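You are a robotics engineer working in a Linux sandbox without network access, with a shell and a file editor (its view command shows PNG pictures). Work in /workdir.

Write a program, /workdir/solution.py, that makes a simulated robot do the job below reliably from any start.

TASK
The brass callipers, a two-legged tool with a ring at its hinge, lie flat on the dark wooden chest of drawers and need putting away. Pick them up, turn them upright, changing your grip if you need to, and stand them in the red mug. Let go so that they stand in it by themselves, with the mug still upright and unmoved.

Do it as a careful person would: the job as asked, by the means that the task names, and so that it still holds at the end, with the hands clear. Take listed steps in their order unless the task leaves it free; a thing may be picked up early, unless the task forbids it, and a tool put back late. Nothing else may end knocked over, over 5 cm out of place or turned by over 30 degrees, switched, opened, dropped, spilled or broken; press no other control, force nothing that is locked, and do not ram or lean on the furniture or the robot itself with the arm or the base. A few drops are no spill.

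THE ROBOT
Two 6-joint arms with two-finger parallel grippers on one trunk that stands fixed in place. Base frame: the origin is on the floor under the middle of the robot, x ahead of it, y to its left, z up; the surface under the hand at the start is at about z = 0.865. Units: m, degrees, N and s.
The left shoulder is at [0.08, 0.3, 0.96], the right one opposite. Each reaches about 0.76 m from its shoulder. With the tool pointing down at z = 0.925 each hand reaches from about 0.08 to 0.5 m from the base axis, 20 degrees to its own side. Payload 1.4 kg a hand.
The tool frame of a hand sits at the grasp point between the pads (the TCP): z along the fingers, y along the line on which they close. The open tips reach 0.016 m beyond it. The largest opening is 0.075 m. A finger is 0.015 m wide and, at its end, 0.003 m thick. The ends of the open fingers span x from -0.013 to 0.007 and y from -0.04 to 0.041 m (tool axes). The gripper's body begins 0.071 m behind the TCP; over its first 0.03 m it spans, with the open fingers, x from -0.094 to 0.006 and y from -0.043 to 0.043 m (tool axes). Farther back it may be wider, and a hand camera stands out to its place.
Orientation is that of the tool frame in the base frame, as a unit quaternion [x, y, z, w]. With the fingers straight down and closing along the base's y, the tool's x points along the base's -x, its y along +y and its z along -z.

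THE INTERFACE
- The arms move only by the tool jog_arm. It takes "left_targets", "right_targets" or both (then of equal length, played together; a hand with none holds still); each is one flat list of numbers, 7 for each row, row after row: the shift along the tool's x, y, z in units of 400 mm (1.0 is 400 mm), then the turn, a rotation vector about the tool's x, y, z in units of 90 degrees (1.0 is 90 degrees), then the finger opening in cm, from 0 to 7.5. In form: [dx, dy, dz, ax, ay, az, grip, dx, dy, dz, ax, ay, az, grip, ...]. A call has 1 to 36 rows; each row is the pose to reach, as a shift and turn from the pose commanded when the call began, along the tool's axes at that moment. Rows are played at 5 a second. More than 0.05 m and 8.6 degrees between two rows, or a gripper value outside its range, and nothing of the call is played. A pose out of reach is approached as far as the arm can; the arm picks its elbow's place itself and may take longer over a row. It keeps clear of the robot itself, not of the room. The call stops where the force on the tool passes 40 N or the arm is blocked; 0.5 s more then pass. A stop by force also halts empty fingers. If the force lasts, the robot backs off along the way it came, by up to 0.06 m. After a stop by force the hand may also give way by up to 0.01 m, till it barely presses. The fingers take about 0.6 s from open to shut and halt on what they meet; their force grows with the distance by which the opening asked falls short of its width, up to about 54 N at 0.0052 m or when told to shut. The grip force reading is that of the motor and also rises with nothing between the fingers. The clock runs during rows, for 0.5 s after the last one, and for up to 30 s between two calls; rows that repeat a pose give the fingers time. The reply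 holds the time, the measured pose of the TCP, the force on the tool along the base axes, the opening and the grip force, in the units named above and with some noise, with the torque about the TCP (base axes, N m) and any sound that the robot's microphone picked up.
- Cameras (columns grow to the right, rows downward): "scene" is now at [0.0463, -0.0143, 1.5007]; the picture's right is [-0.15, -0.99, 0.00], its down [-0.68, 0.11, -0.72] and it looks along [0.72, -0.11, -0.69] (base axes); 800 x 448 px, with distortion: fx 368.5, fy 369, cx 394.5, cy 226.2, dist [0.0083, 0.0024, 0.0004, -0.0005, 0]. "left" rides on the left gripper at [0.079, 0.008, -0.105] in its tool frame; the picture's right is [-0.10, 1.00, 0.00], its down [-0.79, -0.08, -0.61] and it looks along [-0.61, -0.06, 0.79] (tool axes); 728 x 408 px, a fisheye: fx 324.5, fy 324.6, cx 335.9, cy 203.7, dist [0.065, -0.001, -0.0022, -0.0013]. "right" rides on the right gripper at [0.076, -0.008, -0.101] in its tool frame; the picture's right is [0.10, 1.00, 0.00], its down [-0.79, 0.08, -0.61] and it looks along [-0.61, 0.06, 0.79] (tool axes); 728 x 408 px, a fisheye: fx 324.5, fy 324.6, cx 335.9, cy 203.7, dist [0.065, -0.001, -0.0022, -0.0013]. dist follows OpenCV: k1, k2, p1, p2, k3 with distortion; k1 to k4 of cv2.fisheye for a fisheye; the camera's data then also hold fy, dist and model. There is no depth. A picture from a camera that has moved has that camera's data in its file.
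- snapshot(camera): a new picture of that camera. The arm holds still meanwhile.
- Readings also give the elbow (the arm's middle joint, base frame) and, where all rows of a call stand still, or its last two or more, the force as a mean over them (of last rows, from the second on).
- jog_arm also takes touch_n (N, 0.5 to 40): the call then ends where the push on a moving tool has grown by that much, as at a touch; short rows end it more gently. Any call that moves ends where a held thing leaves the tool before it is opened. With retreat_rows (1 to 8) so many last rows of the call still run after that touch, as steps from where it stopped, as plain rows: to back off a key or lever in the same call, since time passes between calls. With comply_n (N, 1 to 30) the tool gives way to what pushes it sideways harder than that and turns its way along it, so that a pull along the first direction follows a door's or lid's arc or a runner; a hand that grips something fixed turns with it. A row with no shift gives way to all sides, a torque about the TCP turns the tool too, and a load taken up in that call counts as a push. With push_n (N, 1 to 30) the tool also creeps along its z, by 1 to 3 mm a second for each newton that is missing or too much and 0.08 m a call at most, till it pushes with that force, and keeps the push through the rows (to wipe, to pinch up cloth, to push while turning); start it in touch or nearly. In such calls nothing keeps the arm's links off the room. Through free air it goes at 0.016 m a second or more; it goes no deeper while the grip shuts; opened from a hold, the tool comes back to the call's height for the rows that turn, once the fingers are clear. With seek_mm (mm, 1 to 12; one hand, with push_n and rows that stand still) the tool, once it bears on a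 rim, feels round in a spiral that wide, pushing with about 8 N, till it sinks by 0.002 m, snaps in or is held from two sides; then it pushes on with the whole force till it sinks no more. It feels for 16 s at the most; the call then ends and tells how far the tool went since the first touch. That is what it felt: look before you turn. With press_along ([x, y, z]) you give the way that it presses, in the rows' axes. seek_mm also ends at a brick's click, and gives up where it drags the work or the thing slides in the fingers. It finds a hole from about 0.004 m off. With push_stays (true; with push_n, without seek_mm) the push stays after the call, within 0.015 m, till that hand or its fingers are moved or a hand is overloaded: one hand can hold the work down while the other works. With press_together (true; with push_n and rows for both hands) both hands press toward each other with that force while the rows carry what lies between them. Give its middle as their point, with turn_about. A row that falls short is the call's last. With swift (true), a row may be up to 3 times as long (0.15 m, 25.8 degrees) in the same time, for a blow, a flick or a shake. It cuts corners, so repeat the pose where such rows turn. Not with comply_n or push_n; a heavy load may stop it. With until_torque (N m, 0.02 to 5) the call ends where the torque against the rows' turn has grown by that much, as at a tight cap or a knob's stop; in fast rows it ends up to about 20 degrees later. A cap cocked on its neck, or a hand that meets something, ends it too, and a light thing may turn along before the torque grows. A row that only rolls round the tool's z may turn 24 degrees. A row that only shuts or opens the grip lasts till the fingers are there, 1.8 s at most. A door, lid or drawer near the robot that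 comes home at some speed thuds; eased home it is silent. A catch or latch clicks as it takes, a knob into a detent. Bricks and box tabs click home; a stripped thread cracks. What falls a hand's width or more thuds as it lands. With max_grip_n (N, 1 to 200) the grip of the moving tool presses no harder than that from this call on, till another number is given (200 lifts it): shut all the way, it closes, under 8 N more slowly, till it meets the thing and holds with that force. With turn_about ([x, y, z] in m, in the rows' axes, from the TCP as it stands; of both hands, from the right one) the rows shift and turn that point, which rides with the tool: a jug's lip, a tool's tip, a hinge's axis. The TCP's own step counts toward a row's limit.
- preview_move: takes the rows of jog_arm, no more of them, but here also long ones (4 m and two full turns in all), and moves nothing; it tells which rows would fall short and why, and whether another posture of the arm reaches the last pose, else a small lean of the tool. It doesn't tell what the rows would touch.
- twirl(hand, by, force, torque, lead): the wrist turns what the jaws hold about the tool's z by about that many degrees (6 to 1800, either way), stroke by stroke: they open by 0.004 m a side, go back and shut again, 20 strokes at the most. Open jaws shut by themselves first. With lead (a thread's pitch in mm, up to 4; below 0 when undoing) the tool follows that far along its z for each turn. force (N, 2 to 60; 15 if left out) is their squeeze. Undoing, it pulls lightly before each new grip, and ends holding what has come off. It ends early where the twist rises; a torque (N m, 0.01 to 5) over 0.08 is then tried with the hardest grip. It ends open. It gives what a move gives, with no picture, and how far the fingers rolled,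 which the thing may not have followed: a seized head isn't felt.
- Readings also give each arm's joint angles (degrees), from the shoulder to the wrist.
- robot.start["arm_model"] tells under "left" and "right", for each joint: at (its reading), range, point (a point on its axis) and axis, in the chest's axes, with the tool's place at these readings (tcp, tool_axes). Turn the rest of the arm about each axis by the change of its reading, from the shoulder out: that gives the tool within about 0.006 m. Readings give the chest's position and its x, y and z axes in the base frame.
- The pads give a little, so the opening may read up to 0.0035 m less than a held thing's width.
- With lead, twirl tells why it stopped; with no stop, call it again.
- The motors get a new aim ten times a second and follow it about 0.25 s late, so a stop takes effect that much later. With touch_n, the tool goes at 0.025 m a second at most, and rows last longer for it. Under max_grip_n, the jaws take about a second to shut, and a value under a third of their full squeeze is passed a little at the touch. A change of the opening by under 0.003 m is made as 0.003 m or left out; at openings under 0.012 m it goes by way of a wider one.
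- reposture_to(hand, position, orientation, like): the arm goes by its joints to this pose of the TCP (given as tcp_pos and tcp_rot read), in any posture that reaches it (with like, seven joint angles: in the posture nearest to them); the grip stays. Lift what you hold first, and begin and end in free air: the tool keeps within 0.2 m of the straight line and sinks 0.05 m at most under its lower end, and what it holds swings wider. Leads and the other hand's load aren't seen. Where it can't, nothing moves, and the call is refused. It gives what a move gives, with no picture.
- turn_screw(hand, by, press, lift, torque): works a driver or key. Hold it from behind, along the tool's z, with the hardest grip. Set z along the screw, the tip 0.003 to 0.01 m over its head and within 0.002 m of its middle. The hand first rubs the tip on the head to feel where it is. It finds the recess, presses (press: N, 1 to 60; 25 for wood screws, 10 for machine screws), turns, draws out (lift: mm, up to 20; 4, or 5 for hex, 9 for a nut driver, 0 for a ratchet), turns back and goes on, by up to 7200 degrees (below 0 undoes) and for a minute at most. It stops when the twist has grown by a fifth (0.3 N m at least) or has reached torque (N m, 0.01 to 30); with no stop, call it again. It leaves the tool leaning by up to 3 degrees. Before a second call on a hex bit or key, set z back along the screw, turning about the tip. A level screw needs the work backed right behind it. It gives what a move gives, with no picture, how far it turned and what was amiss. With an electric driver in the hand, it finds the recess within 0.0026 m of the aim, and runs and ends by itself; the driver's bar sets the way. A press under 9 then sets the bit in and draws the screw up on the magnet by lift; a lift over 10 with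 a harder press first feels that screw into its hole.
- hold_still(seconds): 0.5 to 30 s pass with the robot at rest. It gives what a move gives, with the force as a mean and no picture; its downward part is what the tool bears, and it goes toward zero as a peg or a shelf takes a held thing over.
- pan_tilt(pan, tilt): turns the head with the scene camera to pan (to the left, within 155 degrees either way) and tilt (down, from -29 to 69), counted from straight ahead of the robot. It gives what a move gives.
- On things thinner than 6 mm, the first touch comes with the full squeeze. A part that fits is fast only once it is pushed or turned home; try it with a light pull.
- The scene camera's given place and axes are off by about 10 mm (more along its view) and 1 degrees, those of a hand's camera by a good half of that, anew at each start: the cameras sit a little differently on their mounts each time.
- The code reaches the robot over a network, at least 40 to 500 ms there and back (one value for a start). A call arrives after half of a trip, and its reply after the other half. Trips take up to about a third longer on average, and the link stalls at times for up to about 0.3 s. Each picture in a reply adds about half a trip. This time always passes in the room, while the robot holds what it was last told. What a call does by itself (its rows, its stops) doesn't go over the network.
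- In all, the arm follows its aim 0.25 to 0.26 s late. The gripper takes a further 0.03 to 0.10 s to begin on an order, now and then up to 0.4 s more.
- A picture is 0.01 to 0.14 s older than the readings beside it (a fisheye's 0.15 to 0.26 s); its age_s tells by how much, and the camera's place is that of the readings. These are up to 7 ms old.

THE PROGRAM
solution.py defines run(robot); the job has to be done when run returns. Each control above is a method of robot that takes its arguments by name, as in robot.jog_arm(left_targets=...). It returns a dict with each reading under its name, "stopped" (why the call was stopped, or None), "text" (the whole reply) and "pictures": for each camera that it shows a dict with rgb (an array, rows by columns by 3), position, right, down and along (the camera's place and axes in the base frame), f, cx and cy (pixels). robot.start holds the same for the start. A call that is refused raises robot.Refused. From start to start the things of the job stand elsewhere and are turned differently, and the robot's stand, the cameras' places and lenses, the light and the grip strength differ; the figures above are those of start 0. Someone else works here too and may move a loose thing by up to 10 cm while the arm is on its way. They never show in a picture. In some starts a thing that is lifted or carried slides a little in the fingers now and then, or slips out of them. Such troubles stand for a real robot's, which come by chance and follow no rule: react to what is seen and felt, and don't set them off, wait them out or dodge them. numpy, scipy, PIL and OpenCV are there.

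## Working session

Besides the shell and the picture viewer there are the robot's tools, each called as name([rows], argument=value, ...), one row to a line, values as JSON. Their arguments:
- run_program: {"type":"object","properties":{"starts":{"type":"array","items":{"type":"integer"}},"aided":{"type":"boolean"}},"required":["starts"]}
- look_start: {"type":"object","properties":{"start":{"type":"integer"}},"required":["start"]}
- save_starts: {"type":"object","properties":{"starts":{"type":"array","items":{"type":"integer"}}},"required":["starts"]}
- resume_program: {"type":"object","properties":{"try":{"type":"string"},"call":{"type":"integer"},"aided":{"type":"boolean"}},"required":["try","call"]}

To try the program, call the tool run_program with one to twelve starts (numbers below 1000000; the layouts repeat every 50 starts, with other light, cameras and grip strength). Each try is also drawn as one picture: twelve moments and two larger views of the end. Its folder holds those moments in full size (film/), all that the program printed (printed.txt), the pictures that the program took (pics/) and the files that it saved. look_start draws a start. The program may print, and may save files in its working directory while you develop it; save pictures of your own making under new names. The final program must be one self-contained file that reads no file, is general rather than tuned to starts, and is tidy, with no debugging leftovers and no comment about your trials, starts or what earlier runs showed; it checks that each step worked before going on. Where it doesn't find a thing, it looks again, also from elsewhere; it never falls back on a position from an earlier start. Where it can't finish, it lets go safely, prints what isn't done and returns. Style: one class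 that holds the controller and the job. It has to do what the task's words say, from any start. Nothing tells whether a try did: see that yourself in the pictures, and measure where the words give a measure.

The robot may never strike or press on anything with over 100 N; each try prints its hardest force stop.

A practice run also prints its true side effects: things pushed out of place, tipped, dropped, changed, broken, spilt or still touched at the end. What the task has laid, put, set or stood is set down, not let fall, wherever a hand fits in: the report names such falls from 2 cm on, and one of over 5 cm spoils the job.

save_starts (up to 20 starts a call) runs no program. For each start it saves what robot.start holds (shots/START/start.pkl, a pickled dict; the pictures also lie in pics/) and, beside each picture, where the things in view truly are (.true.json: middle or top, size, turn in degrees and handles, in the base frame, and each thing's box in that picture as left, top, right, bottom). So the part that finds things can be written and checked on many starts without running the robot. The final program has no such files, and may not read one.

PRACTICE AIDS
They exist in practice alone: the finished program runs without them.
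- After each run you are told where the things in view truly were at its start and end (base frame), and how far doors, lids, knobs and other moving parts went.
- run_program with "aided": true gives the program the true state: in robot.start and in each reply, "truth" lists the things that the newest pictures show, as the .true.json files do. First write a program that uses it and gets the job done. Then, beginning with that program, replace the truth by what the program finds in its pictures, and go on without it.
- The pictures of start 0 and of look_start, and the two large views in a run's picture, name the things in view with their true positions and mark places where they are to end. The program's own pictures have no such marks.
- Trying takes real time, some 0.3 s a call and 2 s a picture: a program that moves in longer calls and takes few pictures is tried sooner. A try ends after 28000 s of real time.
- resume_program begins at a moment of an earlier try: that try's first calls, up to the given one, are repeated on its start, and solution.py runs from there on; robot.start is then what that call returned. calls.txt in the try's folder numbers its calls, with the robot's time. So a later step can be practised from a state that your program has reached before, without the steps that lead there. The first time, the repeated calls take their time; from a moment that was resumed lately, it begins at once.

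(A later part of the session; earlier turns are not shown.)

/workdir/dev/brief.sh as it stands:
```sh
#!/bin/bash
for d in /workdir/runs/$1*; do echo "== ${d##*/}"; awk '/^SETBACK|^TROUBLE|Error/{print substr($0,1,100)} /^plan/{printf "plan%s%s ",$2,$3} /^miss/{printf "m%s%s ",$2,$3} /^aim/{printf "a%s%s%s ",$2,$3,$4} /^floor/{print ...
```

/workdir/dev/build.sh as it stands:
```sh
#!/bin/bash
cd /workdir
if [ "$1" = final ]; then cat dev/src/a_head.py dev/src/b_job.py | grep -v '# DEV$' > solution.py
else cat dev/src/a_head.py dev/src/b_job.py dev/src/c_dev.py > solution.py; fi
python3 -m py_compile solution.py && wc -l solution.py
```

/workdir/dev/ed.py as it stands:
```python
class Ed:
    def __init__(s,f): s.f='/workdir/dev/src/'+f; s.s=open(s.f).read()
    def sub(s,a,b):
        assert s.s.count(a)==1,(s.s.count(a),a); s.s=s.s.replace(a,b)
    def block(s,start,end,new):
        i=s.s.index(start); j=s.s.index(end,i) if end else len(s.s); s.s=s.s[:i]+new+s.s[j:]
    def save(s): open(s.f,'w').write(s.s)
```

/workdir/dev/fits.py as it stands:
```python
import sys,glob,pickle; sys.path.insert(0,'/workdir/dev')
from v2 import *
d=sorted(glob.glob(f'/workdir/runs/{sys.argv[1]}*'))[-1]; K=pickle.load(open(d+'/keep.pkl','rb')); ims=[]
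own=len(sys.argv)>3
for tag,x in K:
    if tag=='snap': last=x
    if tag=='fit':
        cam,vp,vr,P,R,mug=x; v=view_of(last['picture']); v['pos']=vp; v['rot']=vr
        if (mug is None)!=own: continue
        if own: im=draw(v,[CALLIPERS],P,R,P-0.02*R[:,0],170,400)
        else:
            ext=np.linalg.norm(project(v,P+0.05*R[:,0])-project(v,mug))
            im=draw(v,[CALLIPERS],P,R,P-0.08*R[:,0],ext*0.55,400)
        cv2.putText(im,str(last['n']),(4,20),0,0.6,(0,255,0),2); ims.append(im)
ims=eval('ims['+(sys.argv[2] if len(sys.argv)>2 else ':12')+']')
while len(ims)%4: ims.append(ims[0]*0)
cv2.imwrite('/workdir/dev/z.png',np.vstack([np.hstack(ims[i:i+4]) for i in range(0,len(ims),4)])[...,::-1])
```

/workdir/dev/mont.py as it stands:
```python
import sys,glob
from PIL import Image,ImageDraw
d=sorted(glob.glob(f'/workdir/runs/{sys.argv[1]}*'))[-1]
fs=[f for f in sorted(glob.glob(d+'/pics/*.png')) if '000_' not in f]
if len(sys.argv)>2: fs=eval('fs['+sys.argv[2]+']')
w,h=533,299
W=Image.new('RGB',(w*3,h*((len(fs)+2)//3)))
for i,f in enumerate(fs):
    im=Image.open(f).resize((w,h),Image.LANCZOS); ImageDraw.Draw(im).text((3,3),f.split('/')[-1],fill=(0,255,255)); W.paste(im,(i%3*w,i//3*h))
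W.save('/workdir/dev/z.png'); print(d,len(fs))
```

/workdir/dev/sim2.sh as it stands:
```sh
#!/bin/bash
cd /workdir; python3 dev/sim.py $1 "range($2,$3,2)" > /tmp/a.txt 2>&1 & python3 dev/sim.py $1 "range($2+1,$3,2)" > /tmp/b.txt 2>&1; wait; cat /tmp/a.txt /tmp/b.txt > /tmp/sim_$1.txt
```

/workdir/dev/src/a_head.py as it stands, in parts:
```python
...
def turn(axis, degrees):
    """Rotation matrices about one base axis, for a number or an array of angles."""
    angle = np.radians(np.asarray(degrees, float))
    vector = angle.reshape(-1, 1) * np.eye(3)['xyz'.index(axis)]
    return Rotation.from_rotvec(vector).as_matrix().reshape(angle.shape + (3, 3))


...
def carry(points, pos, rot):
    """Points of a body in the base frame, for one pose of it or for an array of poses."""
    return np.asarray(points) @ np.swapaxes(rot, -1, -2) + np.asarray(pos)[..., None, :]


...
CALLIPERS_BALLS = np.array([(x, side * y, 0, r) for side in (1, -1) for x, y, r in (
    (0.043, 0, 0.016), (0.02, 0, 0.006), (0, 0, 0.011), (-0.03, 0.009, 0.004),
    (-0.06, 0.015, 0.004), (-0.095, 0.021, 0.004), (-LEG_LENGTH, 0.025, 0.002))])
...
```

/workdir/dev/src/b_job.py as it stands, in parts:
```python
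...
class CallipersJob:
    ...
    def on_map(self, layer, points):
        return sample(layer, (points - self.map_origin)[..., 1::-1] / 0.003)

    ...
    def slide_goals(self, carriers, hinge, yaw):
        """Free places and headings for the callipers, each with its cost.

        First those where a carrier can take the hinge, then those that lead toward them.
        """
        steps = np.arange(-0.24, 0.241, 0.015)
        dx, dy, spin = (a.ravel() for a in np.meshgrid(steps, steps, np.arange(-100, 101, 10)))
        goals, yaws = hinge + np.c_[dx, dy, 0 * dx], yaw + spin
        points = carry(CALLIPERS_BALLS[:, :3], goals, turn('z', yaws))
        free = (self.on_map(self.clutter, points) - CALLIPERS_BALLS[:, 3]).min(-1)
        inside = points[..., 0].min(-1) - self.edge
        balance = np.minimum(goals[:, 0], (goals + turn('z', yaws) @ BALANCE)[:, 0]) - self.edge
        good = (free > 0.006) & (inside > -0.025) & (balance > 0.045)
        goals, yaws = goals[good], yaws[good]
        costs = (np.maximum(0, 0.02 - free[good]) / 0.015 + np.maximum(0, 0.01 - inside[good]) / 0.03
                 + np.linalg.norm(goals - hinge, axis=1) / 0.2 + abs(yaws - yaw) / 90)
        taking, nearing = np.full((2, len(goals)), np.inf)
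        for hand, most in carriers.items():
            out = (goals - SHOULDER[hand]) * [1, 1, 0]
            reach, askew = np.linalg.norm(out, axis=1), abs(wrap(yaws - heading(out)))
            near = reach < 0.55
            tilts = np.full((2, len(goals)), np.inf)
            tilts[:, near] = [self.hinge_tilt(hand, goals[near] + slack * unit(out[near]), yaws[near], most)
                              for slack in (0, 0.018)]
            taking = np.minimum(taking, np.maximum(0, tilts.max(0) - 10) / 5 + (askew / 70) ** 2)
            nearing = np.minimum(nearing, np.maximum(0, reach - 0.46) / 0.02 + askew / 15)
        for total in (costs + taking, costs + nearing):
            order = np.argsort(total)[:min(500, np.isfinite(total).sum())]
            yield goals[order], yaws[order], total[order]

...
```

```bash
cd /workdir; grep -vE "^mug|^standing" runs/016_start9/log.txt | sed -n 5,62p | cut -c1-130; python dev/mont.py 016_start9 0:12
```

```text
#5 pan_tilt {'pan': 0, 'tilt': 55}
#6 snap scene [0.623, -0.07, 0.872] y-90 t88 [0.493, 0.176]
edge 0.413 shelf [0.543, 0.246]
lying 0.500 [0.6658, -0.0676, 0.87] -0.413 0.972
plan 3.195 (right, [-90.0, 20.0, 0.0]mm, 0, 30) [[0.6658, -0.0676], [0.6658, -0.0676], [0.5158, -0.1576]] [-0.4, 49.6] edge 0.413
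#7 t20 r at 524 -66 980.3 lag -1 -0 6 r0.4 g34.0 
#8 snap scene [0.623, -0.07, 0.872] y-90 t88 [0.493, 0.176]
#9 snap right [0.623, -0.07, 0.872] y-90 t88 [0.493, 0.176]
mount [0.6, 8.1, -1.7]mm
inspect 0.710 [0.6589, -0.0829, 0.8571] [-1.133, 1.545, -1.5299] 0.962
agree [-3.6, -12.0, -0.0]mm -1.546
plan 3.456 (right, [-90.0, -20.0, 0.0]mm, 0, 22) [[0.6622, -0.0797], [0.6622, -0.0797], [0.5272, -0.1547]] [-0.4132, -0.4132] edge
#10 t29 r at 563 -98 894.6 lag -2 0 4 r0.4 g34.0 
#11 t30 r at 566 -97 894.5 lag -0 1 8 r0.6 g34.0 
#12 t31 r at 566 -97 889.7 lag 0 2 7 r0.8 g34.0 
#13 snap right [0.623, -0.07, 0.872] y-90 t88 [0.493, 0.176]
follow 0.930 [0.6664, -0.0756, 0.8608] [4.2, 5.0, 0.3]mm [0.2657, 0.0009, 0.2944] 0.838
#14 t32 r at 569 -95 885.2 lag -1 -0 2 r0.3 g34.0 
#15 t33 r at 567 -96 879.3 lag -2 -1 19 r0.7 g34.0 
#16 t34 r at 567 -97 879.2 lag -2 -2 22 r0.7 g34.0 
#17 t35 r at 568 -96 879.9 lag -1 -1 6 r0.4 g34.0 
#18 t38 r at 569 -95 880.0 lag -0 -0 6 r0.4 g7.8 
#19 t41 r at 439 -170 877.4 lag 8 4 3 r1.6 g7.8 
#20 t42 r at 430 -175 877.1 lag 8 4 3 r1.6 g7.8 
#21 t43 r at 428 -175 877.7 lag -0 1 1 r0.6 g7.8 
#22 t44 r at 428 -175 877.7 lag -0 1 1 r0.7 g27.8 
#23 t46 r at 426 -177 899.1 lag -2 -1 -7 r0.6 g27.8 
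#24 t47 r at 427 -177 934.9 lag -1 -1 -7 r0.6 g27.8 
#25 t49 r at 252 -360 990.9 lag 2 -1 1 r0.7 g27.8 
#26 snap scene [0.486, -0.15, 0.87] y-90 t90 [0.493, 0.176]
edge 0.409 shelf [0.539, 0.234]
lying 0.580 [0.5242, -0.1588, 0.87] -0.264 0.967
#27 t53 r at 418 -160 942.5 lag -2 -2 2 r0.5 g45.9 
#28 snap scene [0.486, -0.15, 0.87] y-90 t90 [0.493, 0.176]
#29 snap right [0.486, -0.15, 0.87] y-90 t90 [0.493, 0.176]
inspect 0.720 [0.5209, -0.1596, 0.8594] [0.3, 3.5, -1.5] 0.978
agree [1.7, -0.3, -0.0]mm -1.470
#30 t55 r at 520 -160 887.6 lag -4 0 -6 r1.7 g45.9 
#31 t56 r at 528 -159 897.8 lag 1 1 -1 r0.5 g45.9 
#32 t57 r at 524 -160 897.1 lag 0 1 2 r0.4 g45.9 
#33 t58 r at 522 -160 889.8 lag -2 0 -3 r1.0 g45.9 
#34 snap right [0.486, -0.15, 0.87] y-90 t90 None
follow 0.830 [0.5265, -0.1514, 0.8665] [0.7, 8.6, 0.6]mm [0.2057, -0.6475, -0.2965] 0.492
#35 t60 r at 524 -155 892.3 lag -3 -4 -0 r1.2 g45.9 
#36 t61 r at 533 -150 891.9 lag 6 1 21 r3.1 g45.9 
#37 t62 r at 525 -152 882.8 lag -2 -1 16 r0.6 g45.9 
#38 t63 r at 524 -152 882.6 lag -2 -1 20 r0.6 g45.9 
#39 t64 r at 528 -151 883.7 lag 1 -0 6 r0.6 g45.9 
#40 snap right [0.486, -0.15, 0.87] y-90 t90 None
follow 0.830 [0.5207, -0.1503, 0.8721] [-5.8, 1.1, -0.7]mm [0.1773, -0.1667, 0.1422] 0.427
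miss [9.6, 0.8, -0.5]mm
#41 t66 r at 526 -151 893.7 lag -1 -0 -4 r0.6 g45.9 
#42 t66 r at 519 -152 894.8 lag 0 -2 -5 r0.6 g45.9 
#43 t67 r at 519 -150 900.2 lag 1 -2 -4 r0.7 g45.9 
#44 snap right [0.486, -0.15, 0.87] y-90 t90 [0.493, 0.176]
follow 0.830 [0.5206, -0.1514, 0.8719] [-0.2, -1.0, -0.2]mm [0.2506, 0.1497, -0.0713] 0.468
#45 t68 r at 518 -151 898.6 lag -0 -2 -6 r0.7 g45.9 
#46 t70 r at 514 -152 883.1 lag -4 -2 1 r1.2 g45.9 
/workdir/runs/016_start9 12
```

```bash
cd /workdir; cat > dev/e3.py <<'E'
import sys; sys.path.insert(0,'/workdir/dev')
from ed import Ed
e=Ed('b_job.py')
e.sub("""        points = carry(CALLIPERS_BALLS[:, :3], goals, turn('z', yaws))
        free = (self.on_map(self.clutter, points) - CALLIPERS_BALLS[:, 3]).min(-1)
""","""        balls = np.vstack([CALLIPERS_BALLS, [(0, side * 0.025, 0, 0.005) for side in (1, -1)]])
        points = carry(balls[:, :3], goals, turn('z', yaws))
        free = (self.on_map(self.clutter, points) - balls[:, 3]).min(-1)
""")
e.sub("""        First those where a carrier can take the hinge, then those that lead toward them.
""","""        First those where a carrier can take the hinge, then those that lead toward them.
        All leave room for a finger on either side of it.
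""")
e.save()
E
python dev/e3.py; dev/build.sh; dev/sim2.sh base 0 24; sed -E 's/mug.*cal\([^)]*\)//; s/right lean.*//' /tmp/sim_base.txt | awk '{$2="";print}' | sort | uniq -c
```

```text
1340 solution.py
      1 ok  c(0.52,-0.02) | r [-90, -20] f0 t6 ->[0.48, -0.08] yaw 0 (0.8) |
      1 ok  c(0.52,-0.12) | r [-75, -18] f0 t6 ->[0.51, -0.13] yaw 0 (0.5) |
      2 ok  c(0.52,-0.12) | r [-75, 18] f0 t6 ->[0.51, -0.13] yaw 0 (0.5) |
      1 ok  c(0.57,-0.02) | r [-90, -20] f0 t18 ->[0.49, -0.08] yaw 0 (1.9) |
      4 ok  c(0.57,-0.07) | r [-90, -20] f0 t14 ->[0.5, -0.11] yaw 0 (1.1) |
      1 ok  c(0.57,-0.12) | r [-75, -18] f0 t10 ->[0.52, -0.15] yaw 0 (0.9) |
      3 ok  c(0.62,-0.02) | r [-90, -20] f0 t26 ->[0.49, -0.09] yaw 60 (3.3) |
      1 ok  c(0.62,-0.02) | r [-90, -20] f0 t26 ->[0.49, -0.09] yaw 60 (3.4) |
      1 ok  c(0.62,-0.07) | r [-90, -20] f0 t22 ->[0.49, -0.11] yaw 60 (3.3) |
      3 ok  c(0.62,-0.07) | r [-90, -20] f0 t22 ->[0.51, -0.13] yaw 30 (2.9) |
      6 ok  c(0.62,-0.12) | r [-90, -20] f0 t18 ->[0.52, -0.16] yaw 0 (2.0) |
```

run_program(starts=[16,17,18,19,20,21,22,28], aided=true)

```text
start 16: the program ran to its end; ended at 196 s after 138 calls; force stops 0; side effects: none; picture: runs/017_start16/film.png
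truly, at the start (base frame, m): brass map callipers middle [0.573, -0.07, 0.872], turned -90.0 degrees; red mug top [0.462, 0.031, 0.872], turned 108.0 degrees; magnifying glass middle [0.49, -0.27, 0.874], turned -90.0 degrees; wax tin middle [0.48, -0.47, 0.876], turned -90.0 degrees; plan chest paper drawer middle [0.528, -0.24, 0.754], slid to 0.0 (shut 0.0, open 0.344); book middle [0.602, 0.353, 0.9], turned -90.0 degrees; book middle [0.606, 0.382, 0.901], turned -90.0 degrees; book middle [0.612, 0.443, 0.911], turned -90.0 degrees; book middle [0.63, 0.413, 0.918], turned -90.0 degrees; mug middle [0.456, 0.048, 0.912], turned 108.0 degrees; polishing pad middle [0.63, -0.47, 0.88]; book middle [0.607, 0.497, 0.893], turned -90.0 degrees; plan chest prints drawer middle [0.528, -0.24, 0.632], slid to 0.0 (shut 0.0, open 0.344); book middle [0.635, 0.469, 0.914], turned -90.0 degrees; book middle [0.61, 0.523, 0.891], turned -90.0 degrees; duster middle [0.48, -0.6, 0.88]
truly, at the end (base frame, m): brass map callipers middle [0.485, 0.044, 0.956], turned -58.0 degrees; red mug top [0.463, 0.03, 0.872], turned 111.0 degrees; magnifying glass middle [0.49, -0.27, 0.874], turned -90.0 degrees; wax tin middle [0.48, -0.47, 0.876], turned -90.0 degrees; duster middle [0.48, -0.6, 0.88]; book middle [0.602, 0.353, 0.9], turned -90.0 degrees; book middle [0.606, 0.382, 0.901], turned -90.0 degrees; plan chest paper drawer middle [0.528, -0.24, 0.754], slid to 0.0 (shut 0.0, open 0.344); book middle [0.612, 0.443, 0.911], turned -90.0 degrees; book middle [0.63, 0.413, 0.918], turned -90.0 degrees; mug middle [0.457, 0.047, 0.912], turned 111.0 degrees; book middle [0.607, 0.497, 0.893], turned -90.0 degrees; book middle [0.61, 0.523, 0.891], turned -90.0 degrees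; book middle [0.635, 0.469, 0.914], turned -90.0 degrees; polishing pad middle [0.63, -0.47, 0.88]; book middle [0.613, 0.557, 0.901], turned -90.0 degrees
truly, parts that move: plan chest paper drawer slides from 0 (shut) to 344 (open) mm: 0 at the start, 0 to 0 on the way, 0 at the end; plan chest prints drawer slides from 0 (shut) to 344 (open) mm: 0 at the start, 0 to 0 on the way, 0 at the end; wax drawer slides from 0 (shut) to 104 (open) mm: -0 at the start, -0 to -0 on the way, -0 at the end; thread drawer slides from 0 (shut) to 104 (open) mm: 0 at the start, 0 to 0 on the way, 0 at the end; corners drawer slides from 0 (shut) to 104 (open) mm: -0 at the start, -0 to -0 on the way, -0 at the end; screws drawer slides from 0 (shut) to 104 (open) mm: 0 at the start, 0 to 0 on the way, 0 at the end; chalk drawer slides from 0 (shut) to 104 (open) mm: -0 at the start, -0 to -0 on the way, -0 at the end; plan chest railways drawer slides from 0 (shut) to 344 (open) mm: 0 at the start, 0 to 0 on the way, 0 at the end
The callipers stand in the mug.

start 17: the program ran to its end; ended at 116 s after 94 calls; force stops 0; side effects: none; picture: runs/017_start17/film.png
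truly, at the start (base frame, m): brass map callipers middle [0.523, -0.07, 0.872], turned -90.0 degrees; red mug top [0.371, 0.166, 0.872], turned -126.0 degrees; magnifying glass middle [0.44, -0.27, 0.874], turned -90.0 degrees; mug middle [0.36, 0.152, 0.912], turned -126.0 degrees; wax tin middle [0.43, -0.47, 0.876], turned -90.0 degrees; plan chest paper drawer middle [0.478, -0.24, 0.754], slid to 0.0 (shut 0.0, open 0.344); book middle [0.552, 0.353, 0.9], turned -90.0 degrees; book middle [0.556, 0.382, 0.901], turned -90.0 degrees; book middle [0.562, 0.443, 0.911], turned -90.0 degrees; book middle [0.58, 0.413, 0.918], turned -90.0 degrees; plan chest prints drawer middle [0.478, -0.24, 0.632], slid to 0.0 (shut 0.0, open 0.344); book middle [0.557, 0.497, 0.893], turned -90.0 degrees; polishing pad middle [0.58, -0.47, 0.88]; duster middle [0.43, -0.6, 0.88]; book middle [0.585, 0.469, 0.914], turned -90.0 degrees; book middle [0.56, 0.523, 0.891], turned -90.0 degrees
truly, at the end (base frame, m): brass map callipers middle [0.365, 0.192, 0.956], turned 13.0 degrees; red mug top [0.371, 0.166, 0.872], turned -126.0 degrees; magnifying glass middle [0.44, -0.27, 0.874], turned -90.0 degrees; wax tin middle [0.43, -0.47, 0.876], turned -90.0 degrees; mug middle [0.36, 0.152, 0.912], turned -126.0 degrees; book middle [0.552, 0.353, 0.9], turned -90.0 degrees; book middle [0.556, 0.382, 0.901], turned -90.0 degrees; duster middle [0.43, -0.6, 0.88]; book middle [0.562, 0.443, 0.911], turned -90.0 degrees; book middle [0.58, 0.413, 0.918], turned -90.0 degrees; plan chest paper drawer middle [0.478, -0.24, 0.754], slid to 0.0 (shut 0.0, open 0.344); book middle [0.557, 0.497, 0.893], turned -90.0 degrees; book middle [0.585, 0.469, 0.914], turned -90.0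 degrees; book middle [0.56, 0.523, 0.891], turned -90.0 degrees; polishing pad middle [0.58, -0.47, 0.88]; book middle [0.575, 0.541, 0.911], turned -90.0 degrees
truly, parts that move: plan chest paper drawer slides from 0 (shut) to 344 (open) mm: 0 at the start, 0 to 0 on the way, 0 at the end; plan chest prints drawer slides from 0 (shut) to 344 (open) mm: 0 at the start, 0 to 0 on the way, 0 at the end; thread drawer slides from 0 (shut) to 104 (open) mm: 0 at the start, 0 to 0 on the way, 0 at the end; corners drawer slides from 0 (shut) to 104 (open) mm: -0 at the start, -0 to -0 on the way, -0 at the end; wax drawer slides from 0 (shut) to 104 (open) mm: -0 at the start, -0 to -0 on the way, -0 at the end; chalk drawer slides from 0 (shut) to 104 (open) mm: -0 at the start, -0 to -0 on the way, -0 at the end
Setback: the callipers are not where they were seen
The callipers stand in the mug.

start 18: the program ran to its end; ended at 89 s after 76 calls; force stops 0; side effects: none; picture: runs/017_start18/film.png
truly, at the start (base frame, m): brass map callipers middle [0.573, -0.12, 0.872], turned -90.0 degrees; red mug top [0.501, 0.021, 0.872], turned -90.0 degrees; magnifying glass middle [0.49, -0.32, 0.874], turned -90.0 degrees; plan chest paper drawer middle [0.528, -0.29, 0.754], slid to 0.0 (shut 0.0, open 0.344); book middle [0.602, 0.303, 0.9], turned -90.0 degrees; book middle [0.606, 0.332, 0.901], turned -90.0 degrees; wax tin middle [0.48, -0.52, 0.876], turned -90.0 degrees; book middle [0.612, 0.393, 0.911], turned -90.0 degrees; book middle [0.63, 0.363, 0.918], turned -90.0 degrees; book middle [0.607, 0.447, 0.893], turned -90.0 degrees; book middle [0.635, 0.419, 0.914], turned -90.0 degrees; book middle [0.61, 0.473, 0.891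], turned -90.0 degrees; plan chest prints drawer middle [0.528, -0.29, 0.632], slid to 0.0 (shut 0.0, open 0.344); book middle [0.625, 0.491, 0.911], turned -90.0 degrees; book middle [0.613, 0.507, 0.901], turned -90.0 degrees; mug middle [0.501, 0.003, 0.912], turned -90.0 degrees
truly, at the end (base frame, m): brass map callipers middle [0.522, 0.038, 0.956], turned -51.0 degrees; red mug top [0.501, 0.021, 0.872], turned -90.0 degrees; magnifying glass middle [0.49, -0.32, 0.874], turned -90.0 degrees; wax tin middle [0.48, -0.52, 0.876], turned -90.0 degrees; book middle [0.602, 0.303, 0.9], turned -90.0 degrees; book middle [0.606, 0.332, 0.901], turned -90.0 degrees; plan chest paper drawer middle [0.528, -0.29, 0.754], slid to 0.0 (shut 0.0, open 0.344); book middle [0.612, 0.393, 0.911], turned -90.0 degrees; book middle [0.607, 0.447, 0.893], turned -90.0 degrees; book middle [0.63, 0.363, 0.918], turned -90.0 degrees; duster middle [0.48, -0.65, 0.88]; book middle [0.61, 0.473, 0.891], turned -90.0 degrees; book middle [0.635, 0.419, 0.914], turned -90.0 degrees; book middle [0.613, 0.507, 0.901], turned -90.0 degrees; book middle [0.625, 0.491, 0.911], turned -90.0 degrees; book middle [0.608, 0.534, 0.904], turned -90.0 degrees
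truly, parts that move: plan chest paper drawer slides from 0 (shut) to 344 (open) mm: 0 at the start, 0 to 0 on the way, 0 at the end; plan chest prints drawer slides from 0 (shut) to 344 (open) mm: 0 at the start, 0 to 0 on the way, 0 at the end; thread drawer slides from 0 (shut) to 104 (open) mm: 0 at the start, 0 to 0 on the way, 0 at the end; wax drawer slides from 0 (shut) to 104 (open) mm: -0 at the start, -0 to -0 on the way, -0 at the end; corners drawer slides from 0 (shut) to 104 (open) mm: -0 at the start, -0 to -0 on the way, -0 at the end; chalk drawer slides from 0 (shut) to 104 (open) mm: -0 at the start, -0 to -0 on the way, -0 at the end; screws drawer slides from 0 (shut) to 104 (open) mm: 0 at the start, 0 to 0 on the way, 0 at the end; bands drawer slides from 0 (shut) to 104 (open) mm: -0 at the start, -0 to -0 on the way, -0 at the end
The callipers stand in the mug.

start 19: the program ran to its end; ended at 153 s after 107 calls; force stops 0; side effects: none; picture: runs/017_start19/film.png
truly, at the start (base frame, m): brass map callipers middle [0.573, -0.12, 0.872], turned -90.0 degrees; red mug top [0.486, 0.078, 0.872], turned 58.0 degrees; magnifying glass middle [0.49, -0.32, 0.874], turned -90.0 degrees; plan chest paper drawer middle [0.528, -0.29, 0.754], slid to 0.0 (shut 0.0, open 0.344); book middle [0.602, 0.303, 0.9], turned -90.0 degrees; book middle [0.606, 0.332, 0.901], turned -90.0 degrees; wax tin middle [0.48, -0.52, 0.876], turned -90.0 degrees; mug middle [0.495, 0.093, 0.912], turned 58.0 degrees; book middle [0.612, 0.393, 0.911], turned -90.0 degrees; book middle [0.63, 0.363, 0.918], turned -90.0 degrees; book middle [0.607, 0.447, 0.893], turned -90.0 degrees; book middle [0.635, 0.419, 0.914], turned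 -90.0 degrees; book middle [0.61, 0.473, 0.891], turned -90.0 degrees; plan chest prints drawer middle [0.528, -0.29, 0.632], slid to 0.0 (shut 0.0, open 0.344); book middle [0.625, 0.491, 0.911], turned -90.0 degrees; book middle [0.613, 0.507, 0.901], turned -90.0 degrees
truly, at the end (base frame, m): brass map callipers middle [0.507, 0.094, 0.956], turned -53.0 degrees; red mug top [0.486, 0.078, 0.872], turned 58.0 degrees; magnifying glass middle [0.49, -0.32, 0.874], turned -90.0 degrees; wax tin middle [0.48, -0.52, 0.876], turned -90.0 degrees; book middle [0.606, 0.332, 0.901], turned -90.0 degrees; book middle [0.602, 0.303, 0.9], turned -90.0 degrees; plan chest paper drawer middle [0.528, -0.29, 0.754], slid to 0.0 (shut 0.0, open 0.344); book middle [0.612, 0.393, 0.911], turned -90.0 degrees; mug middle [0.495, 0.093, 0.912], turned 58.0 degrees; book middle [0.607, 0.447, 0.893], turned -90.0 degrees; book middle [0.63, 0.363, 0.918], turned -90.0 degrees; duster middle [0.48, -0.65, 0.88]; book middle [0.61, 0.473, 0.891], turned -90.0 degrees; book middle [0.635, 0.419, 0.914], turned -90.0 degrees; book middle [0.613, 0.507, 0.901], turned -90.0 degrees; book middle [0.625, 0.491, 0.911], turned -90.0 degrees
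truly, parts that move: plan chest paper drawer slides from 0 (shut) to 344 (open) mm: 0 at the start, 0 to 0 on the way, 0 at the end; plan chest prints drawer slides from 0 (shut) to 344 (open) mm: 0 at the start, 0 to 0 on the way, 0 at the end; thread drawer slides from 0 (shut) to 104 (open) mm: 0 at the start, 0 to 0 on the way, 0 at the end; wax drawer slides from 0 (shut) to 104 (open) mm: -0 at the start, -0 to -0 on the way, -0 at the end; corners drawer slides from 0 (shut) to 104 (open) mm: -0 at the start, -0 to -0 on the way, -0 at the end; screws drawer slides from 0 (shut) to 104 (open) mm: 0 at the start, 0 to 0 on the way, 0 at the end; chalk drawer slides from 0 (shut) to 104 (open) mm: -0 at the start, -0 to -0 on the way, -0 at the end
Setback: stopped in row 5 (right hand): the held thing left the tool; the commanded pose is now the measured one
The callipers stand in the mug.

start 20: the program ran to its end; ended at 149 s after 93 calls; force stops 0; side effects: none; picture: runs/017_start20/film.png
truly, at the start (base frame, m): brass map callipers middle [0.573, -0.07, 0.872], turned -90.0 degrees; red mug top [0.485, 0.146, 0.872], turned 82.0 degrees; magnifying glass middle [0.49, -0.27, 0.874], turned -90.0 degrees; mug middle [0.488, 0.164, 0.912], turned 82.0 degrees; wax tin middle [0.48, -0.47, 0.876], turned -90.0 degrees; plan chest paper drawer middle [0.528, -0.24, 0.754], slid to 0.0 (shut 0.0, open 0.344); book middle [0.602, 0.353, 0.9], turned -90.0 degrees; book middle [0.606, 0.382, 0.901], turned -90.0 degrees; book middle [0.612, 0.443, 0.911], turned -90.0 degrees; book middle [0.63, 0.413, 0.918], turned -90.0 degrees; book middle [0.607, 0.497, 0.893], turned -90.0 degrees; polishing pad middle [0.63, -0.47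, 0.88]; plan chest prints drawer middle [0.528, -0.24, 0.632], slid to 0.0 (shut 0.0, open 0.344); book middle [0.635, 0.469, 0.914], turned -90.0 degrees; book middle [0.61, 0.523, 0.891], turned -90.0 degrees; duster middle [0.48, -0.6, 0.88]
truly, at the end (base frame, m): brass map callipers middle [0.504, 0.165, 0.956], turned -44.0 degrees; red mug top [0.485, 0.146, 0.872], turned 82.0 degrees; magnifying glass middle [0.49, -0.27, 0.874], turned -90.0 degrees; wax tin middle [0.48, -0.47, 0.876], turned -90.0 degrees; mug middle [0.488, 0.164, 0.912], turned 82.0 degrees; duster middle [0.48, -0.6, 0.88]; book middle [0.602, 0.353, 0.9], turned -90.0 degrees; book middle [0.606, 0.382, 0.901], turned -90.0 degrees; book middle [0.612, 0.443, 0.911], turned -90.0 degrees; plan chest paper drawer middle [0.528, -0.24, 0.754], slid to 0.0 (shut 0.0, open 0.344); book middle [0.63, 0.413, 0.918], turned -90.0 degrees; book middle [0.607, 0.497, 0.893], turned -90.0 degrees; book middle [0.61, 0.523, 0.891], turned -90.0 degrees; book middle [0.635, 0.469, 0.914], turned -90.0 degrees; polishing pad middle [0.63, -0.47, 0.88]; book middle [0.613, 0.557, 0.901], turned -90.0 degrees
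truly, parts that move: plan chest paper drawer slides from 0 (shut) to 344 (open) mm: 0 at the start, 0 to 0 on the way, 0 at the end; plan chest prints drawer slides from 0 (shut) to 344 (open) mm: 0 at the start, 0 to 0 on the way, 0 at the end; wax drawer slides from 0 (shut) to 104 (open) mm: -0 at the start, -0 to -0 on the way, -0 at the end; thread drawer slides from 0 (shut) to 104 (open) mm: 0 at the start, 0 to 0 on the way, 0 at the end; corners drawer slides from 0 (shut) to 104 (open) mm: -0 at the start, -0 to -0 on the way, -0 at the end; plan chest railways drawer slides from 0 (shut) to 344 (open) mm: 0 at the start, 0 to 0 on the way, 0 at the end; chalk drawer slides from 0 (shut) to 104 (open) mm: -0 at the start, -0 to -0 on the way, -0 at the end; screws drawer slides from 0 (shut) to 104 (open) mm: 0 at the start, 0 to 0 on the way, 0 at the end
The callipers stand in the mug.

start 21: the program ran to its end; ended at 113 s after 83 calls; force stops 0; side effects: none; picture: runs/017_start21/film.png
truly, at the start (base frame, m): brass map callipers middle [0.573, -0.02, 0.872], turned -90.0 degrees; red mug top [0.4, 0.056, 0.872], turned 97.0 degrees; magnifying glass middle [0.49, -0.22, 0.874], turned -90.0 degrees; wax tin middle [0.48, -0.42, 0.876], turned -90.0 degrees; plan chest paper drawer middle [0.528, -0.19, 0.754], slid to 0.0 (shut 0.0, open 0.344); mug middle [0.398, 0.074, 0.912], turned 97.0 degrees; polishing pad middle [0.63, -0.42, 0.88]; duster middle [0.48, -0.55, 0.88]; plan chest prints drawer middle [0.528, -0.19, 0.632], slid to 0.0 (shut 0.0, open 0.344); book middle [0.602, 0.403, 0.9], turned -90.0 degrees; book middle [0.606, 0.432, 0.901], turned -90.0 degrees; book middle [0.612, 0.493, 0.911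], turned -90.0 degrees; book middle [0.63, 0.463, 0.918], turned -90.0 degrees; wax drawer middle [0.726, -0.3, 1.071], slid to -0.0 (shut 0.0, open 0.104); book middle [0.607, 0.547, 0.893], turned -90.0 degrees; book middle [0.635, 0.519, 0.914], turned -90.0 degrees
truly, at the end (base frame, m): brass map callipers middle [0.417, 0.076, 0.956], turned -41.0 degrees; red mug top [0.4, 0.056, 0.872], turned 97.0 degrees; wax tin middle [0.48, -0.42, 0.876], turned -90.0 degrees; magnifying glass middle [0.49, -0.22, 0.874], turned -90.0 degrees; duster middle [0.48, -0.55, 0.88]; mug middle [0.398, 0.074, 0.912], turned 97.0 degrees; book middle [0.602, 0.403, 0.9], turned -90.0 degrees; book middle [0.606, 0.432, 0.901], turned -90.0 degrees; book middle [0.612, 0.493, 0.911], turned -90.0 degrees; book middle [0.63, 0.463, 0.918], turned -90.0 degrees; polishing pad middle [0.63, -0.42, 0.88]; plan chest paper drawer middle [0.528, -0.19, 0.754], slid to 0.0 (shut 0.0, open 0.344); book middle [0.607, 0.547, 0.893], turned -90.0 degrees; book middle [0.635, 0.519, 0.914], turned -90.0 degrees; book middle [0.61, 0.573, 0.891], turned -90.0 degrees; book middle [0.625, 0.591, 0.911], turned -90.0 degrees
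truly, parts that move: plan chest paper drawer slides from 0 (shut) to 344 (open) mm: 0 at the start, 0 to 0 on the way, 0 at the end; plan chest prints drawer slides from 0 (shut) to 344 (open) mm: 0 at the start, 0 to 0 on the way, 0 at the end; wax drawer slides from 0 (shut) to 104 (open) mm: -0 at the start, -0 to -0 on the way, -0 at the end; cord drawer slides from 0 (shut) to 104 (open) mm: -0 at the start, -0 to -0 on the way, -0 at the end; thread drawer slides from 0 (shut) to 104 (open) mm: 0 at the start, 0 to 0 on the way, 0 at the end; corners drawer slides from 0 (shut) to 104 (open) mm: -0 at the start, -0 to -0 on the way, -0 at the end; chalk drawer slides from 0 (shut) to 104 (open) mm: -0 at the start, -0 to -0 on the way, -0 at the end; plan chest railways drawer slides from 0 (shut) to 344 (open) mm: 0 at the start, 0 to 0 on the way, 0 at the end
The callipers stand in the mug.

start 22: the program ran to its end; ended at 330 s after 212 calls; force stops 0; side effects: none; picture: runs/017_start22/film.png
truly, at the start (base frame, m): brass map callipers middle [0.623, -0.07, 0.872], turned -90.0 degrees; mug middle [0.46, 0.178, 0.912], turned -101.0 degrees; magnifying glass middle [0.54, -0.27, 0.874], turned -90.0 degrees; wax tin middle [0.53, -0.47, 0.876], turned -90.0 degrees; plan chest paper drawer middle [0.578, -0.24, 0.754], slid to 0.0 (shut 0.0, open 0.344); book middle [0.652, 0.353, 0.9], turned -90.0 degrees; book middle [0.656, 0.382, 0.901], turned -90.0 degrees; book middle [0.662, 0.443, 0.911], turned -90.0 degrees; book middle [0.68, 0.413, 0.918], turned -90.0 degrees; plan chest prints drawer middle [0.578, -0.24, 0.632], slid to 0.0 (shut 0.0, open 0.344); duster middle [0.53, -0.6, 0.88]; book middle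 [0.657, 0.497, 0.893], turned -90.0 degrees; polishing pad middle [0.68, -0.47, 0.88]; book middle [0.685, 0.469, 0.914], turned -90.0 degrees; book middle [0.66, 0.523, 0.891], turned -90.0 degrees; book middle [0.675, 0.541, 0.911], turned -90.0 degrees
truly, at the end (base frame, m): brass map callipers middle [0.486, 0.211, 0.956], turned -56.0 degrees; red mug top [0.464, 0.196, 0.872], turned -101.0 degrees; mug middle [0.46, 0.178, 0.912], turned -101.0 degrees; magnifying glass middle [0.54, -0.27, 0.874], turned -90.0 degrees; wax tin middle [0.53, -0.47, 0.876], turned -90.0 degrees; duster middle [0.53, -0.6, 0.88]; book middle [0.652, 0.353, 0.9], turned -90.0 degrees; book middle [0.656, 0.382, 0.901], turned -90.0 degrees; plan chest paper drawer middle [0.578, -0.24, 0.754], slid to 0.0 (shut 0.0, open 0.344); book middle [0.662, 0.443, 0.911], turned -90.0 degrees; book middle [0.68, 0.413, 0.918], turned -90.0 degrees; book middle [0.657, 0.497, 0.893], turned -90.0 degrees
truly, parts that move: plan chest paper drawer slides from 0 (shut) to 344 (open) mm: 0 at the start, 0 to 0 on the way, 0 at the end; plan chest prints drawer slides from 0 (shut) to 344 (open) mm: 0 at the start, 0 to 0 on the way, 0 at the end; wax drawer slides from 0 (shut) to 104 (open) mm: -0 at the start, -0 to -0 on the way, -0 at the end; plan chest railways drawer slides from 0 (shut) to 344 (open) mm: 0 at the start, 0 to 0 on the way, 0 at the end; thread drawer slides from 0 (shut) to 104 (open) mm: 0 at the start, 0 to 0 on the way, 0 at the end; cord drawer slides from 0 (shut) to 104 (open) mm: -0 at the start, -0 to -0 on the way, -0 at the end; corners drawer slides from 0 (shut) to 104 (open) mm: -0 at the start, -0 to -0 on the way, -0 at the end; chalk drawer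 slides from 0 (shut) to 104 (open) mm: -0 at the start, -0 to -0 on the way, -0 at the end
Setback: the callipers are not where they were seen
Setback: stopped in row 10 (right hand): the held thing left the tool; the commanded pose is now the measured one
Setback: stopped in row 11 (right hand): the held thing left the tool; the commanded pose is now the measured one
The callipers stand in the mug.

start 28: the program ran to its end; ended at 129 s after 111 calls; force stops 0; side effects: none; picture: runs/017_start28/film.png
truly, at the start (base frame, m): brass map callipers middle [0.523, -0.07, 0.872], turned -90.0 degrees; red mug top [0.463, 0.174, 0.872], turned -22.0 degrees; magnifying glass middle [0.44, -0.27, 0.874], turned -90.0 degrees; mug middle [0.48, 0.167, 0.912], turned -22.0 degrees; wax tin middle [0.43, -0.47, 0.876], turned -90.0 degrees; plan chest paper drawer middle [0.478, -0.24, 0.754], slid to 0.0 (shut 0.0, open 0.344); book middle [0.552, 0.353, 0.9], turned -90.0 degrees; book middle [0.556, 0.382, 0.901], turned -90.0 degrees; book middle [0.562, 0.443, 0.911], turned -90.0 degrees; book middle [0.58, 0.413, 0.918], turned -90.0 degrees; plan chest prints drawer middle [0.478, -0.24, 0.632], slid to 0.0 (shut 0.0, open 0.344); book middle [0.557, 0.497, 0.893], turned -90.0 degrees; polishing pad middle [0.58, -0.47, 0.88]; duster middle [0.43, -0.6, 0.88]; book middle [0.585, 0.469, 0.914], turned -90.0 degrees; book middle [0.56, 0.523, 0.891], turned -90.0 degrees
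truly, at the end (base frame, m): brass map callipers middle [0.482, 0.193, 0.956], turned -43.0 degrees; red mug top [0.463, 0.174, 0.872], turned -22.0 degrees; magnifying glass middle [0.44, -0.27, 0.874], turned -90.0 degrees; wax tin middle [0.43, -0.47, 0.876], turned -90.0 degrees; mug middle [0.479, 0.167, 0.912], turned -22.0 degrees; book middle [0.552, 0.353, 0.9], turned -90.0 degrees; book middle [0.556, 0.382, 0.901], turned -90.0 degrees; duster middle [0.43, -0.6, 0.88]; book middle [0.562, 0.443, 0.911], turned -90.0 degrees; book middle [0.58, 0.413, 0.918], turned -90.0 degrees; plan chest paper drawer middle [0.478, -0.24, 0.754], slid to 0.0 (shut 0.0, open 0.344); book middle [0.557, 0.497, 0.893], turned -90.0 degrees; book middle [0.585, 0.469, 0.914], turned -90.0 degrees; book middle [0.56, 0.523, 0.891], turned -90.0 degrees; polishing pad middle [0.58, -0.47, 0.88]; book middle [0.575, 0.541, 0.911], turned -90.0 degrees
truly, parts that move: plan chest paper drawer slides from 0 (shut) to 344 (open) mm: 0 at the start, 0 to 0 on the way, 0 at the end; plan chest prints drawer slides from 0 (shut) to 344 (open) mm: 0 at the start, 0 to 0 on the way, 0 at the end; thread drawer slides from 0 (shut) to 104 (open) mm: 0 at the start, 0 to 0 on the way, 0 at the end; corners drawer slides from 0 (shut) to 104 (open) mm: -0 at the start, -0 to -0 on the way, -0 at the end; wax drawer slides from 0 (shut) to 104 (open) mm: -0 at the start, -0 to -0 on the way, -0 at the end; chalk drawer slides from 0 (shut) to 104 (open) mm: -0 at the start, -0 to -0 on the way, -0 at the end; screws drawer slides from 0 (shut) to 104 (open) mm: 0 at the start, 0 to 0 on the way, 0 at the end
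Setback: stopped in row 5 (right hand): the held thing left the tool; the commanded pose is now the measured one
The callipers stand in the mug.
```

```bash
cd /workdir; dev/brief.sh 017; grep -E -A400 "^posts" runs/017_start16/log.txt | grep -vE "^mug|snap (left|scene)| l at" | cut -c1-110 | head -75
```

```text
== 017_start16
plan1.793(right, plan2.169(right, m[-0.2,1.8, a[12.7,4.1,35.7]mm a[17.8,1.4,38.9]mm a[3.3,-1.8,17.8]mm TROUBLE not in
a[12.7,5.9,35.8]mm a[11.3,-6.8,21.0]mm a[2.5,8.1,32.1]mm a[1.5,2.4,29.9]mm fl0.009 st0.821 st0.468 
== 017_start17
st0.387 plan0.839(right, plan1.449(right, st0.394 SETBACK the callipers are not where they were seen
st0.381 m[4.2,0.1, m[3.0,0.8, a[1.4,-0.4,46.4]mm a[0.8,0.6,30.5]mm fl0.005 st0.654 st0.353 
== 017_start18
plan0.967(right, m[-2.4,0.2, a[3.2,2.4,41.8]mm a[1.4,2.6,29.2]mm fl0.002 st0.644 st0.588 
== 017_start19
plan1.174(right, plan1.797(right, m[4.2,4.0, m[1.5,-1.1, SETBACK stopped in row 5 (right hand): the held thing left the tool; the commanded pose is now the m
m[1.6,3.5, a[1.0,-11.9,35.1]mm a[1.0,-1.2,30.5]mm fl0.005 st0.934 st0.693 
== 017_start20
st0.308 plan1.034(right, plan2.135(right, st0.311 m[3.7,0.2, a[-4.1,7.4,47.3]mm a[1.9,-2.7,31.9]mm fl-0.001 st0.641 st0.605 
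== 017_start21
st0.295 plan1.315(right, plan2.988(right, m[0.2,-0.2, a[3.9,-4.9,37.4]mm a[1.1,0.5,31.5]mm fl-0.002 st0.864 st0.680 
== 017_start22
st0.360 plan3.006(right, plan4.655(right, st0.360 SETBACK the callipers are not where they were seen
st0.359 plan0.992(right, st0.361 m[3.7,0.6, SETBACK stopped in row 10 (right hand): the held thing left the tool; the commanded pose is now the 
st0.356 plan1.142(right, st0.346 m[4.3,1.1, m[1.3,0.5, SETBACK stopped in row 11 (right hand): the held thing left the tool; the commanded pose is now the 
st0.368 plan1.358(right, plan2.391(right, st0.360 m[1.2,-1.8, a[7.5,-7.2,19.8]mm a[-0.2,-1.5,18.9]mm fl0.010 st0.912 st0.408 
== 017_start28
plan0.764(right, plan1.455(right, m[0.0,-1.1, SETBACK stopped in row 5 (right hand): the held thing left the tool; the commanded pose is now the m
m[0.5,0.9, a[-10.2,0.7,43.7]mm a[20.9,-1.4,21.5]mm a[-0.9,-0.4,25.7]mm fl0.005 st0.769 st0.681 
posts (((90, 33), (90, 42), (85, 33)), ((45, 42), (50, 33), (50, 42)))
#49 snap right [0.49, 0.057, 1.075] y-50 t15 [0.462, 0.031]
gripped [3.0, -0.3, 2.3]mm [-2.4, -6.7, 0.2] 0.352
held scene [-4.4, 11.4, 5.4]mm [0.1, -7.4, 1.4] 0.703
held left [13.2, 8.2, -0.4]mm [-5.8, -2.3, 1.8] 0.369
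held left [11.7, 7.7, -13.0]mm [3.0, 5.6, -0.1] 0.461
held left [3.3, 12.8, -17.0]mm [-1.0, 6.2, 0.2] 0.779
aim [12.7, 4.1, 35.7]mm error [7.3, 13.6, -9.8]mm lean [0.1607, 0.1315, 0.9782]
#57 t92 r at 470 51 1115.2 lag 2 2 -15 r2.7 g20.7 
#58 t93 r at 472 48 1115.5 lag 2 3 -15 r2.6 g20.7 
#59 snap right [0.484, 0.05, 1.058] y-50 t17 [0.462, 0.031]
gripped [8.8, -0.7, 6.8]mm [-1.6, 3.1, 0.0] 0.299
#61 t96 r at 471 48 1127.6 lag 1 2 -18 r2.4 g20.7 
#63 t99 r at 471 54 1141.8 lag 2 -2 2 r0.6 g20.7 
posts (((90, 33), (90, 42), (85, 33)), ((45, 42), (50, 33), (50, 42)))
#64 snap right [0.488, 0.057, 1.085] y-52 t12 [0.462, 0.031]
gripped [-4.4, 1.0, -3.5]mm [-1.1, -7.5, 0.1] 0.326
held scene [-1.9, -0.6, 4.1]mm [-0.1358, 0.5729, -0.6234] 0.662
held left [1.9, 2.5, -0.8]mm [-3.4, -5.0, 0.6] 0.530
held left [-0.3, 0.3, -1.5]mm [0.5, 4.2, -1.6] 0.743
aim [17.8, 1.4, 38.9]mm error [11.5, 13.9, -8.0]mm lean [0.1571, 0.1288, 0.9791]
#70 t108 r at 460 45 1124.5 lag 3 2 -11 r2.3 g20.7 
#71 t110 r at 460 43 1123.1 lag 2 2 -12 r2.4 g20.7 
#72 snap right [0.475, 0.046, 1.066] y-52 t14 [0.462, 0.031]
gripped [0.1, -0.1, 0.1]mm [-1.8, 0.3, 0.2] 0.296
held left [-2.3, 0.7, -3.9]mm [0.7, 6.5, -4.1] 0.841
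held left [0.8, 0.3, -11.5]mm [5.0, 3.1, -1.1] 0.631
aim [3.3, -1.8, 17.8]mm error [14.5, 14.1, -10.8]mm lean [0.1812, 0.1518, 0.9717]
#78 t117 r at 456 42 1110.7 lag 2 2 -12 r2.2 g20.7 
#79 t118 r at 455 41 1104.8 lag 1 -0 -6 r1.6 g20.7 
#80 t120 r at 455 42 1099.6 lag -1 -1 1 r0.9 g20.7 
#81 t121 r at 456 43 1084.6 lag -1 -0 -2 r1.2 g20.7 
#82 snap right [0.473, 0.044, 1.028] y-52 t12 [0.462, 0.031]
gripped [-6.2, -1.7, -4.7]mm [-3.7, -6.3, 1.6] 0.274
TROUBLE not in
#83 t124 r at 459 44 1123.7 lag 2 0 -19 r2.2 g20.7 
#84 snap right [0.474, 0.046, 1.066] y-52 t13 [0.462, 0.031]
gripped [-4.7, -0.5, -3.6]mm [-2.2, -3.4, 1.2] 0.287
#86 t128 r at 469 53 1136.9 lag -0 -3 -3 r0.4 g20.7 
posts (((90, 33), (90, 42), (85, 33)), ((45, 42), (50, 33), (50, 42)))
#87 snap right [0.486, 0.056, 1.08] y-52 t11 [0.462, 0.031]
gripped [-3.8, -0.3, -2.9]mm [-1.8, -2.8, 0.9] 0.284
held scene [-1.8, 13.4, 3.6]mm [1.5, -6.3, 0.2] 0.697
held left [12.3, 7.1, -11.0]mm [1.0088, -1.228, 1.2498] 0.486
held left [2.5, 15.0, -11.1]mm [1.1, 6.4, -2.9] 0.779
aim [12.7, 5.9, 35.8]mm error [6.1, 15.1, -6.2]mm lean [0.1551, 0.1299, 0.9793]
#93 t137 r at 466 46 1122.0 lag 2 3 -15 r2.3 g20.7 
#94 t138 r at 468 44 1121.8 lag 3 3 -15 r2.3 g20.7 
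#95 snap right [0.482, 0.047, 1.064] y-52 t13 [0.462, 0.031]
gripped [0.2, 0.4, 0.1]mm [-2.2, 1.2, 0.1] 0.274
held left [-1.3, 0.6, -5.9]mm [0.9, 6.4, -3.6] 0.803
held left [7.7, 4.7, 6.2]mm [4.9, 3.6, 0.4] 0.474
aim [11.3, -6.8, 21.0]mm error [16.0, 15.1, -6.3]mm lean [0.1806, 0.1498, 0.9721]
#101 t146 r at 457 40 1135.8 lag 5 1 -6 r1.0 g20.7 
#102 t147 r at 455 43 1135.8 lag 4 2 -6 r1.0 g20.7 
#103 snap right [0.472, 0.045, 1.078] y-52 t12 [0.462, 0.031]
gripped [-5.8, -1.1, -4.4]mm [-3.2, -6.2, 1.6] 0.282
held scene [0.8, -0.3, -7.8]mm [1.3, -7.0, -0.3] 0.672
#106 t152 r at 470 58 1130.0 lag -1 -2 -6 r0.7 g20.7 
posts (((90, 33), (90, 42), (85, 33)), ((45, 42), (50, 42), (55, 33)))
#107 snap right [0.484, 0.056, 1.074] y-55 t17 [0.462, 0.031]
gripped [0.7, 0.5, 0.5]mm [-0.197, 1.0971, -0.4184] 0.286
held scene [-0.5, -6.1, -0.6]mm [-4.2, -3.6, 1.0] 0.603
held left [-16.0, -11.3, -9.4]mm [-3.2, 3.1, -1.3] 0.514
held left [-5.2, -9.3, -7.9]mm [-5.9, -3.6, -3.1] 0.806
aim [2.5, 8.1, 32.1]mm error [-1.3, 9.2, -7.5]mm lean [0.1555, 0.1284, 0.9795]
#113 t161 r at 475 53 1130.3 lag -0 1 -3 r0.6 g20.7 
#114 t162 r at 476 52 1129.8 lag -0 1 -3 r0.6 g20.7 
#115 snap right [0.488, 0.052, 1.073] y-55 t18 [0.462, 0.031]
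gripped [0.0, 1.5, -0.1]mm [0.6, 1.8, -0.7] 0.405
held scene [0.9, -1.1, 1.0]mm [-4.1, -3.9, 0.5] 0.687
held left [-1.4, 0.3, -4.6]mm [-5.8, -3.7, -1.7] 0.794
held left [-2.3, -2.8, -11.6]mm [-7.9, -0.6, 0.7] 0.466
aim [1.5, 2.4, 29.9]mm error [-3.1, 10.1, -9.4]mm lean [0.1547, 0.1273, 0.9797]
#121 t170 r at 475 49 1114.6 lag -1 1 -7 r1.4 g20.7 
```

```bash
cd /workdir; python dev/fits.py 017_start16 0:12 own; cp dev/z.png dev/z1.png; python dev/fits.py 017_start16 0:12
```

```text
(no output)
```

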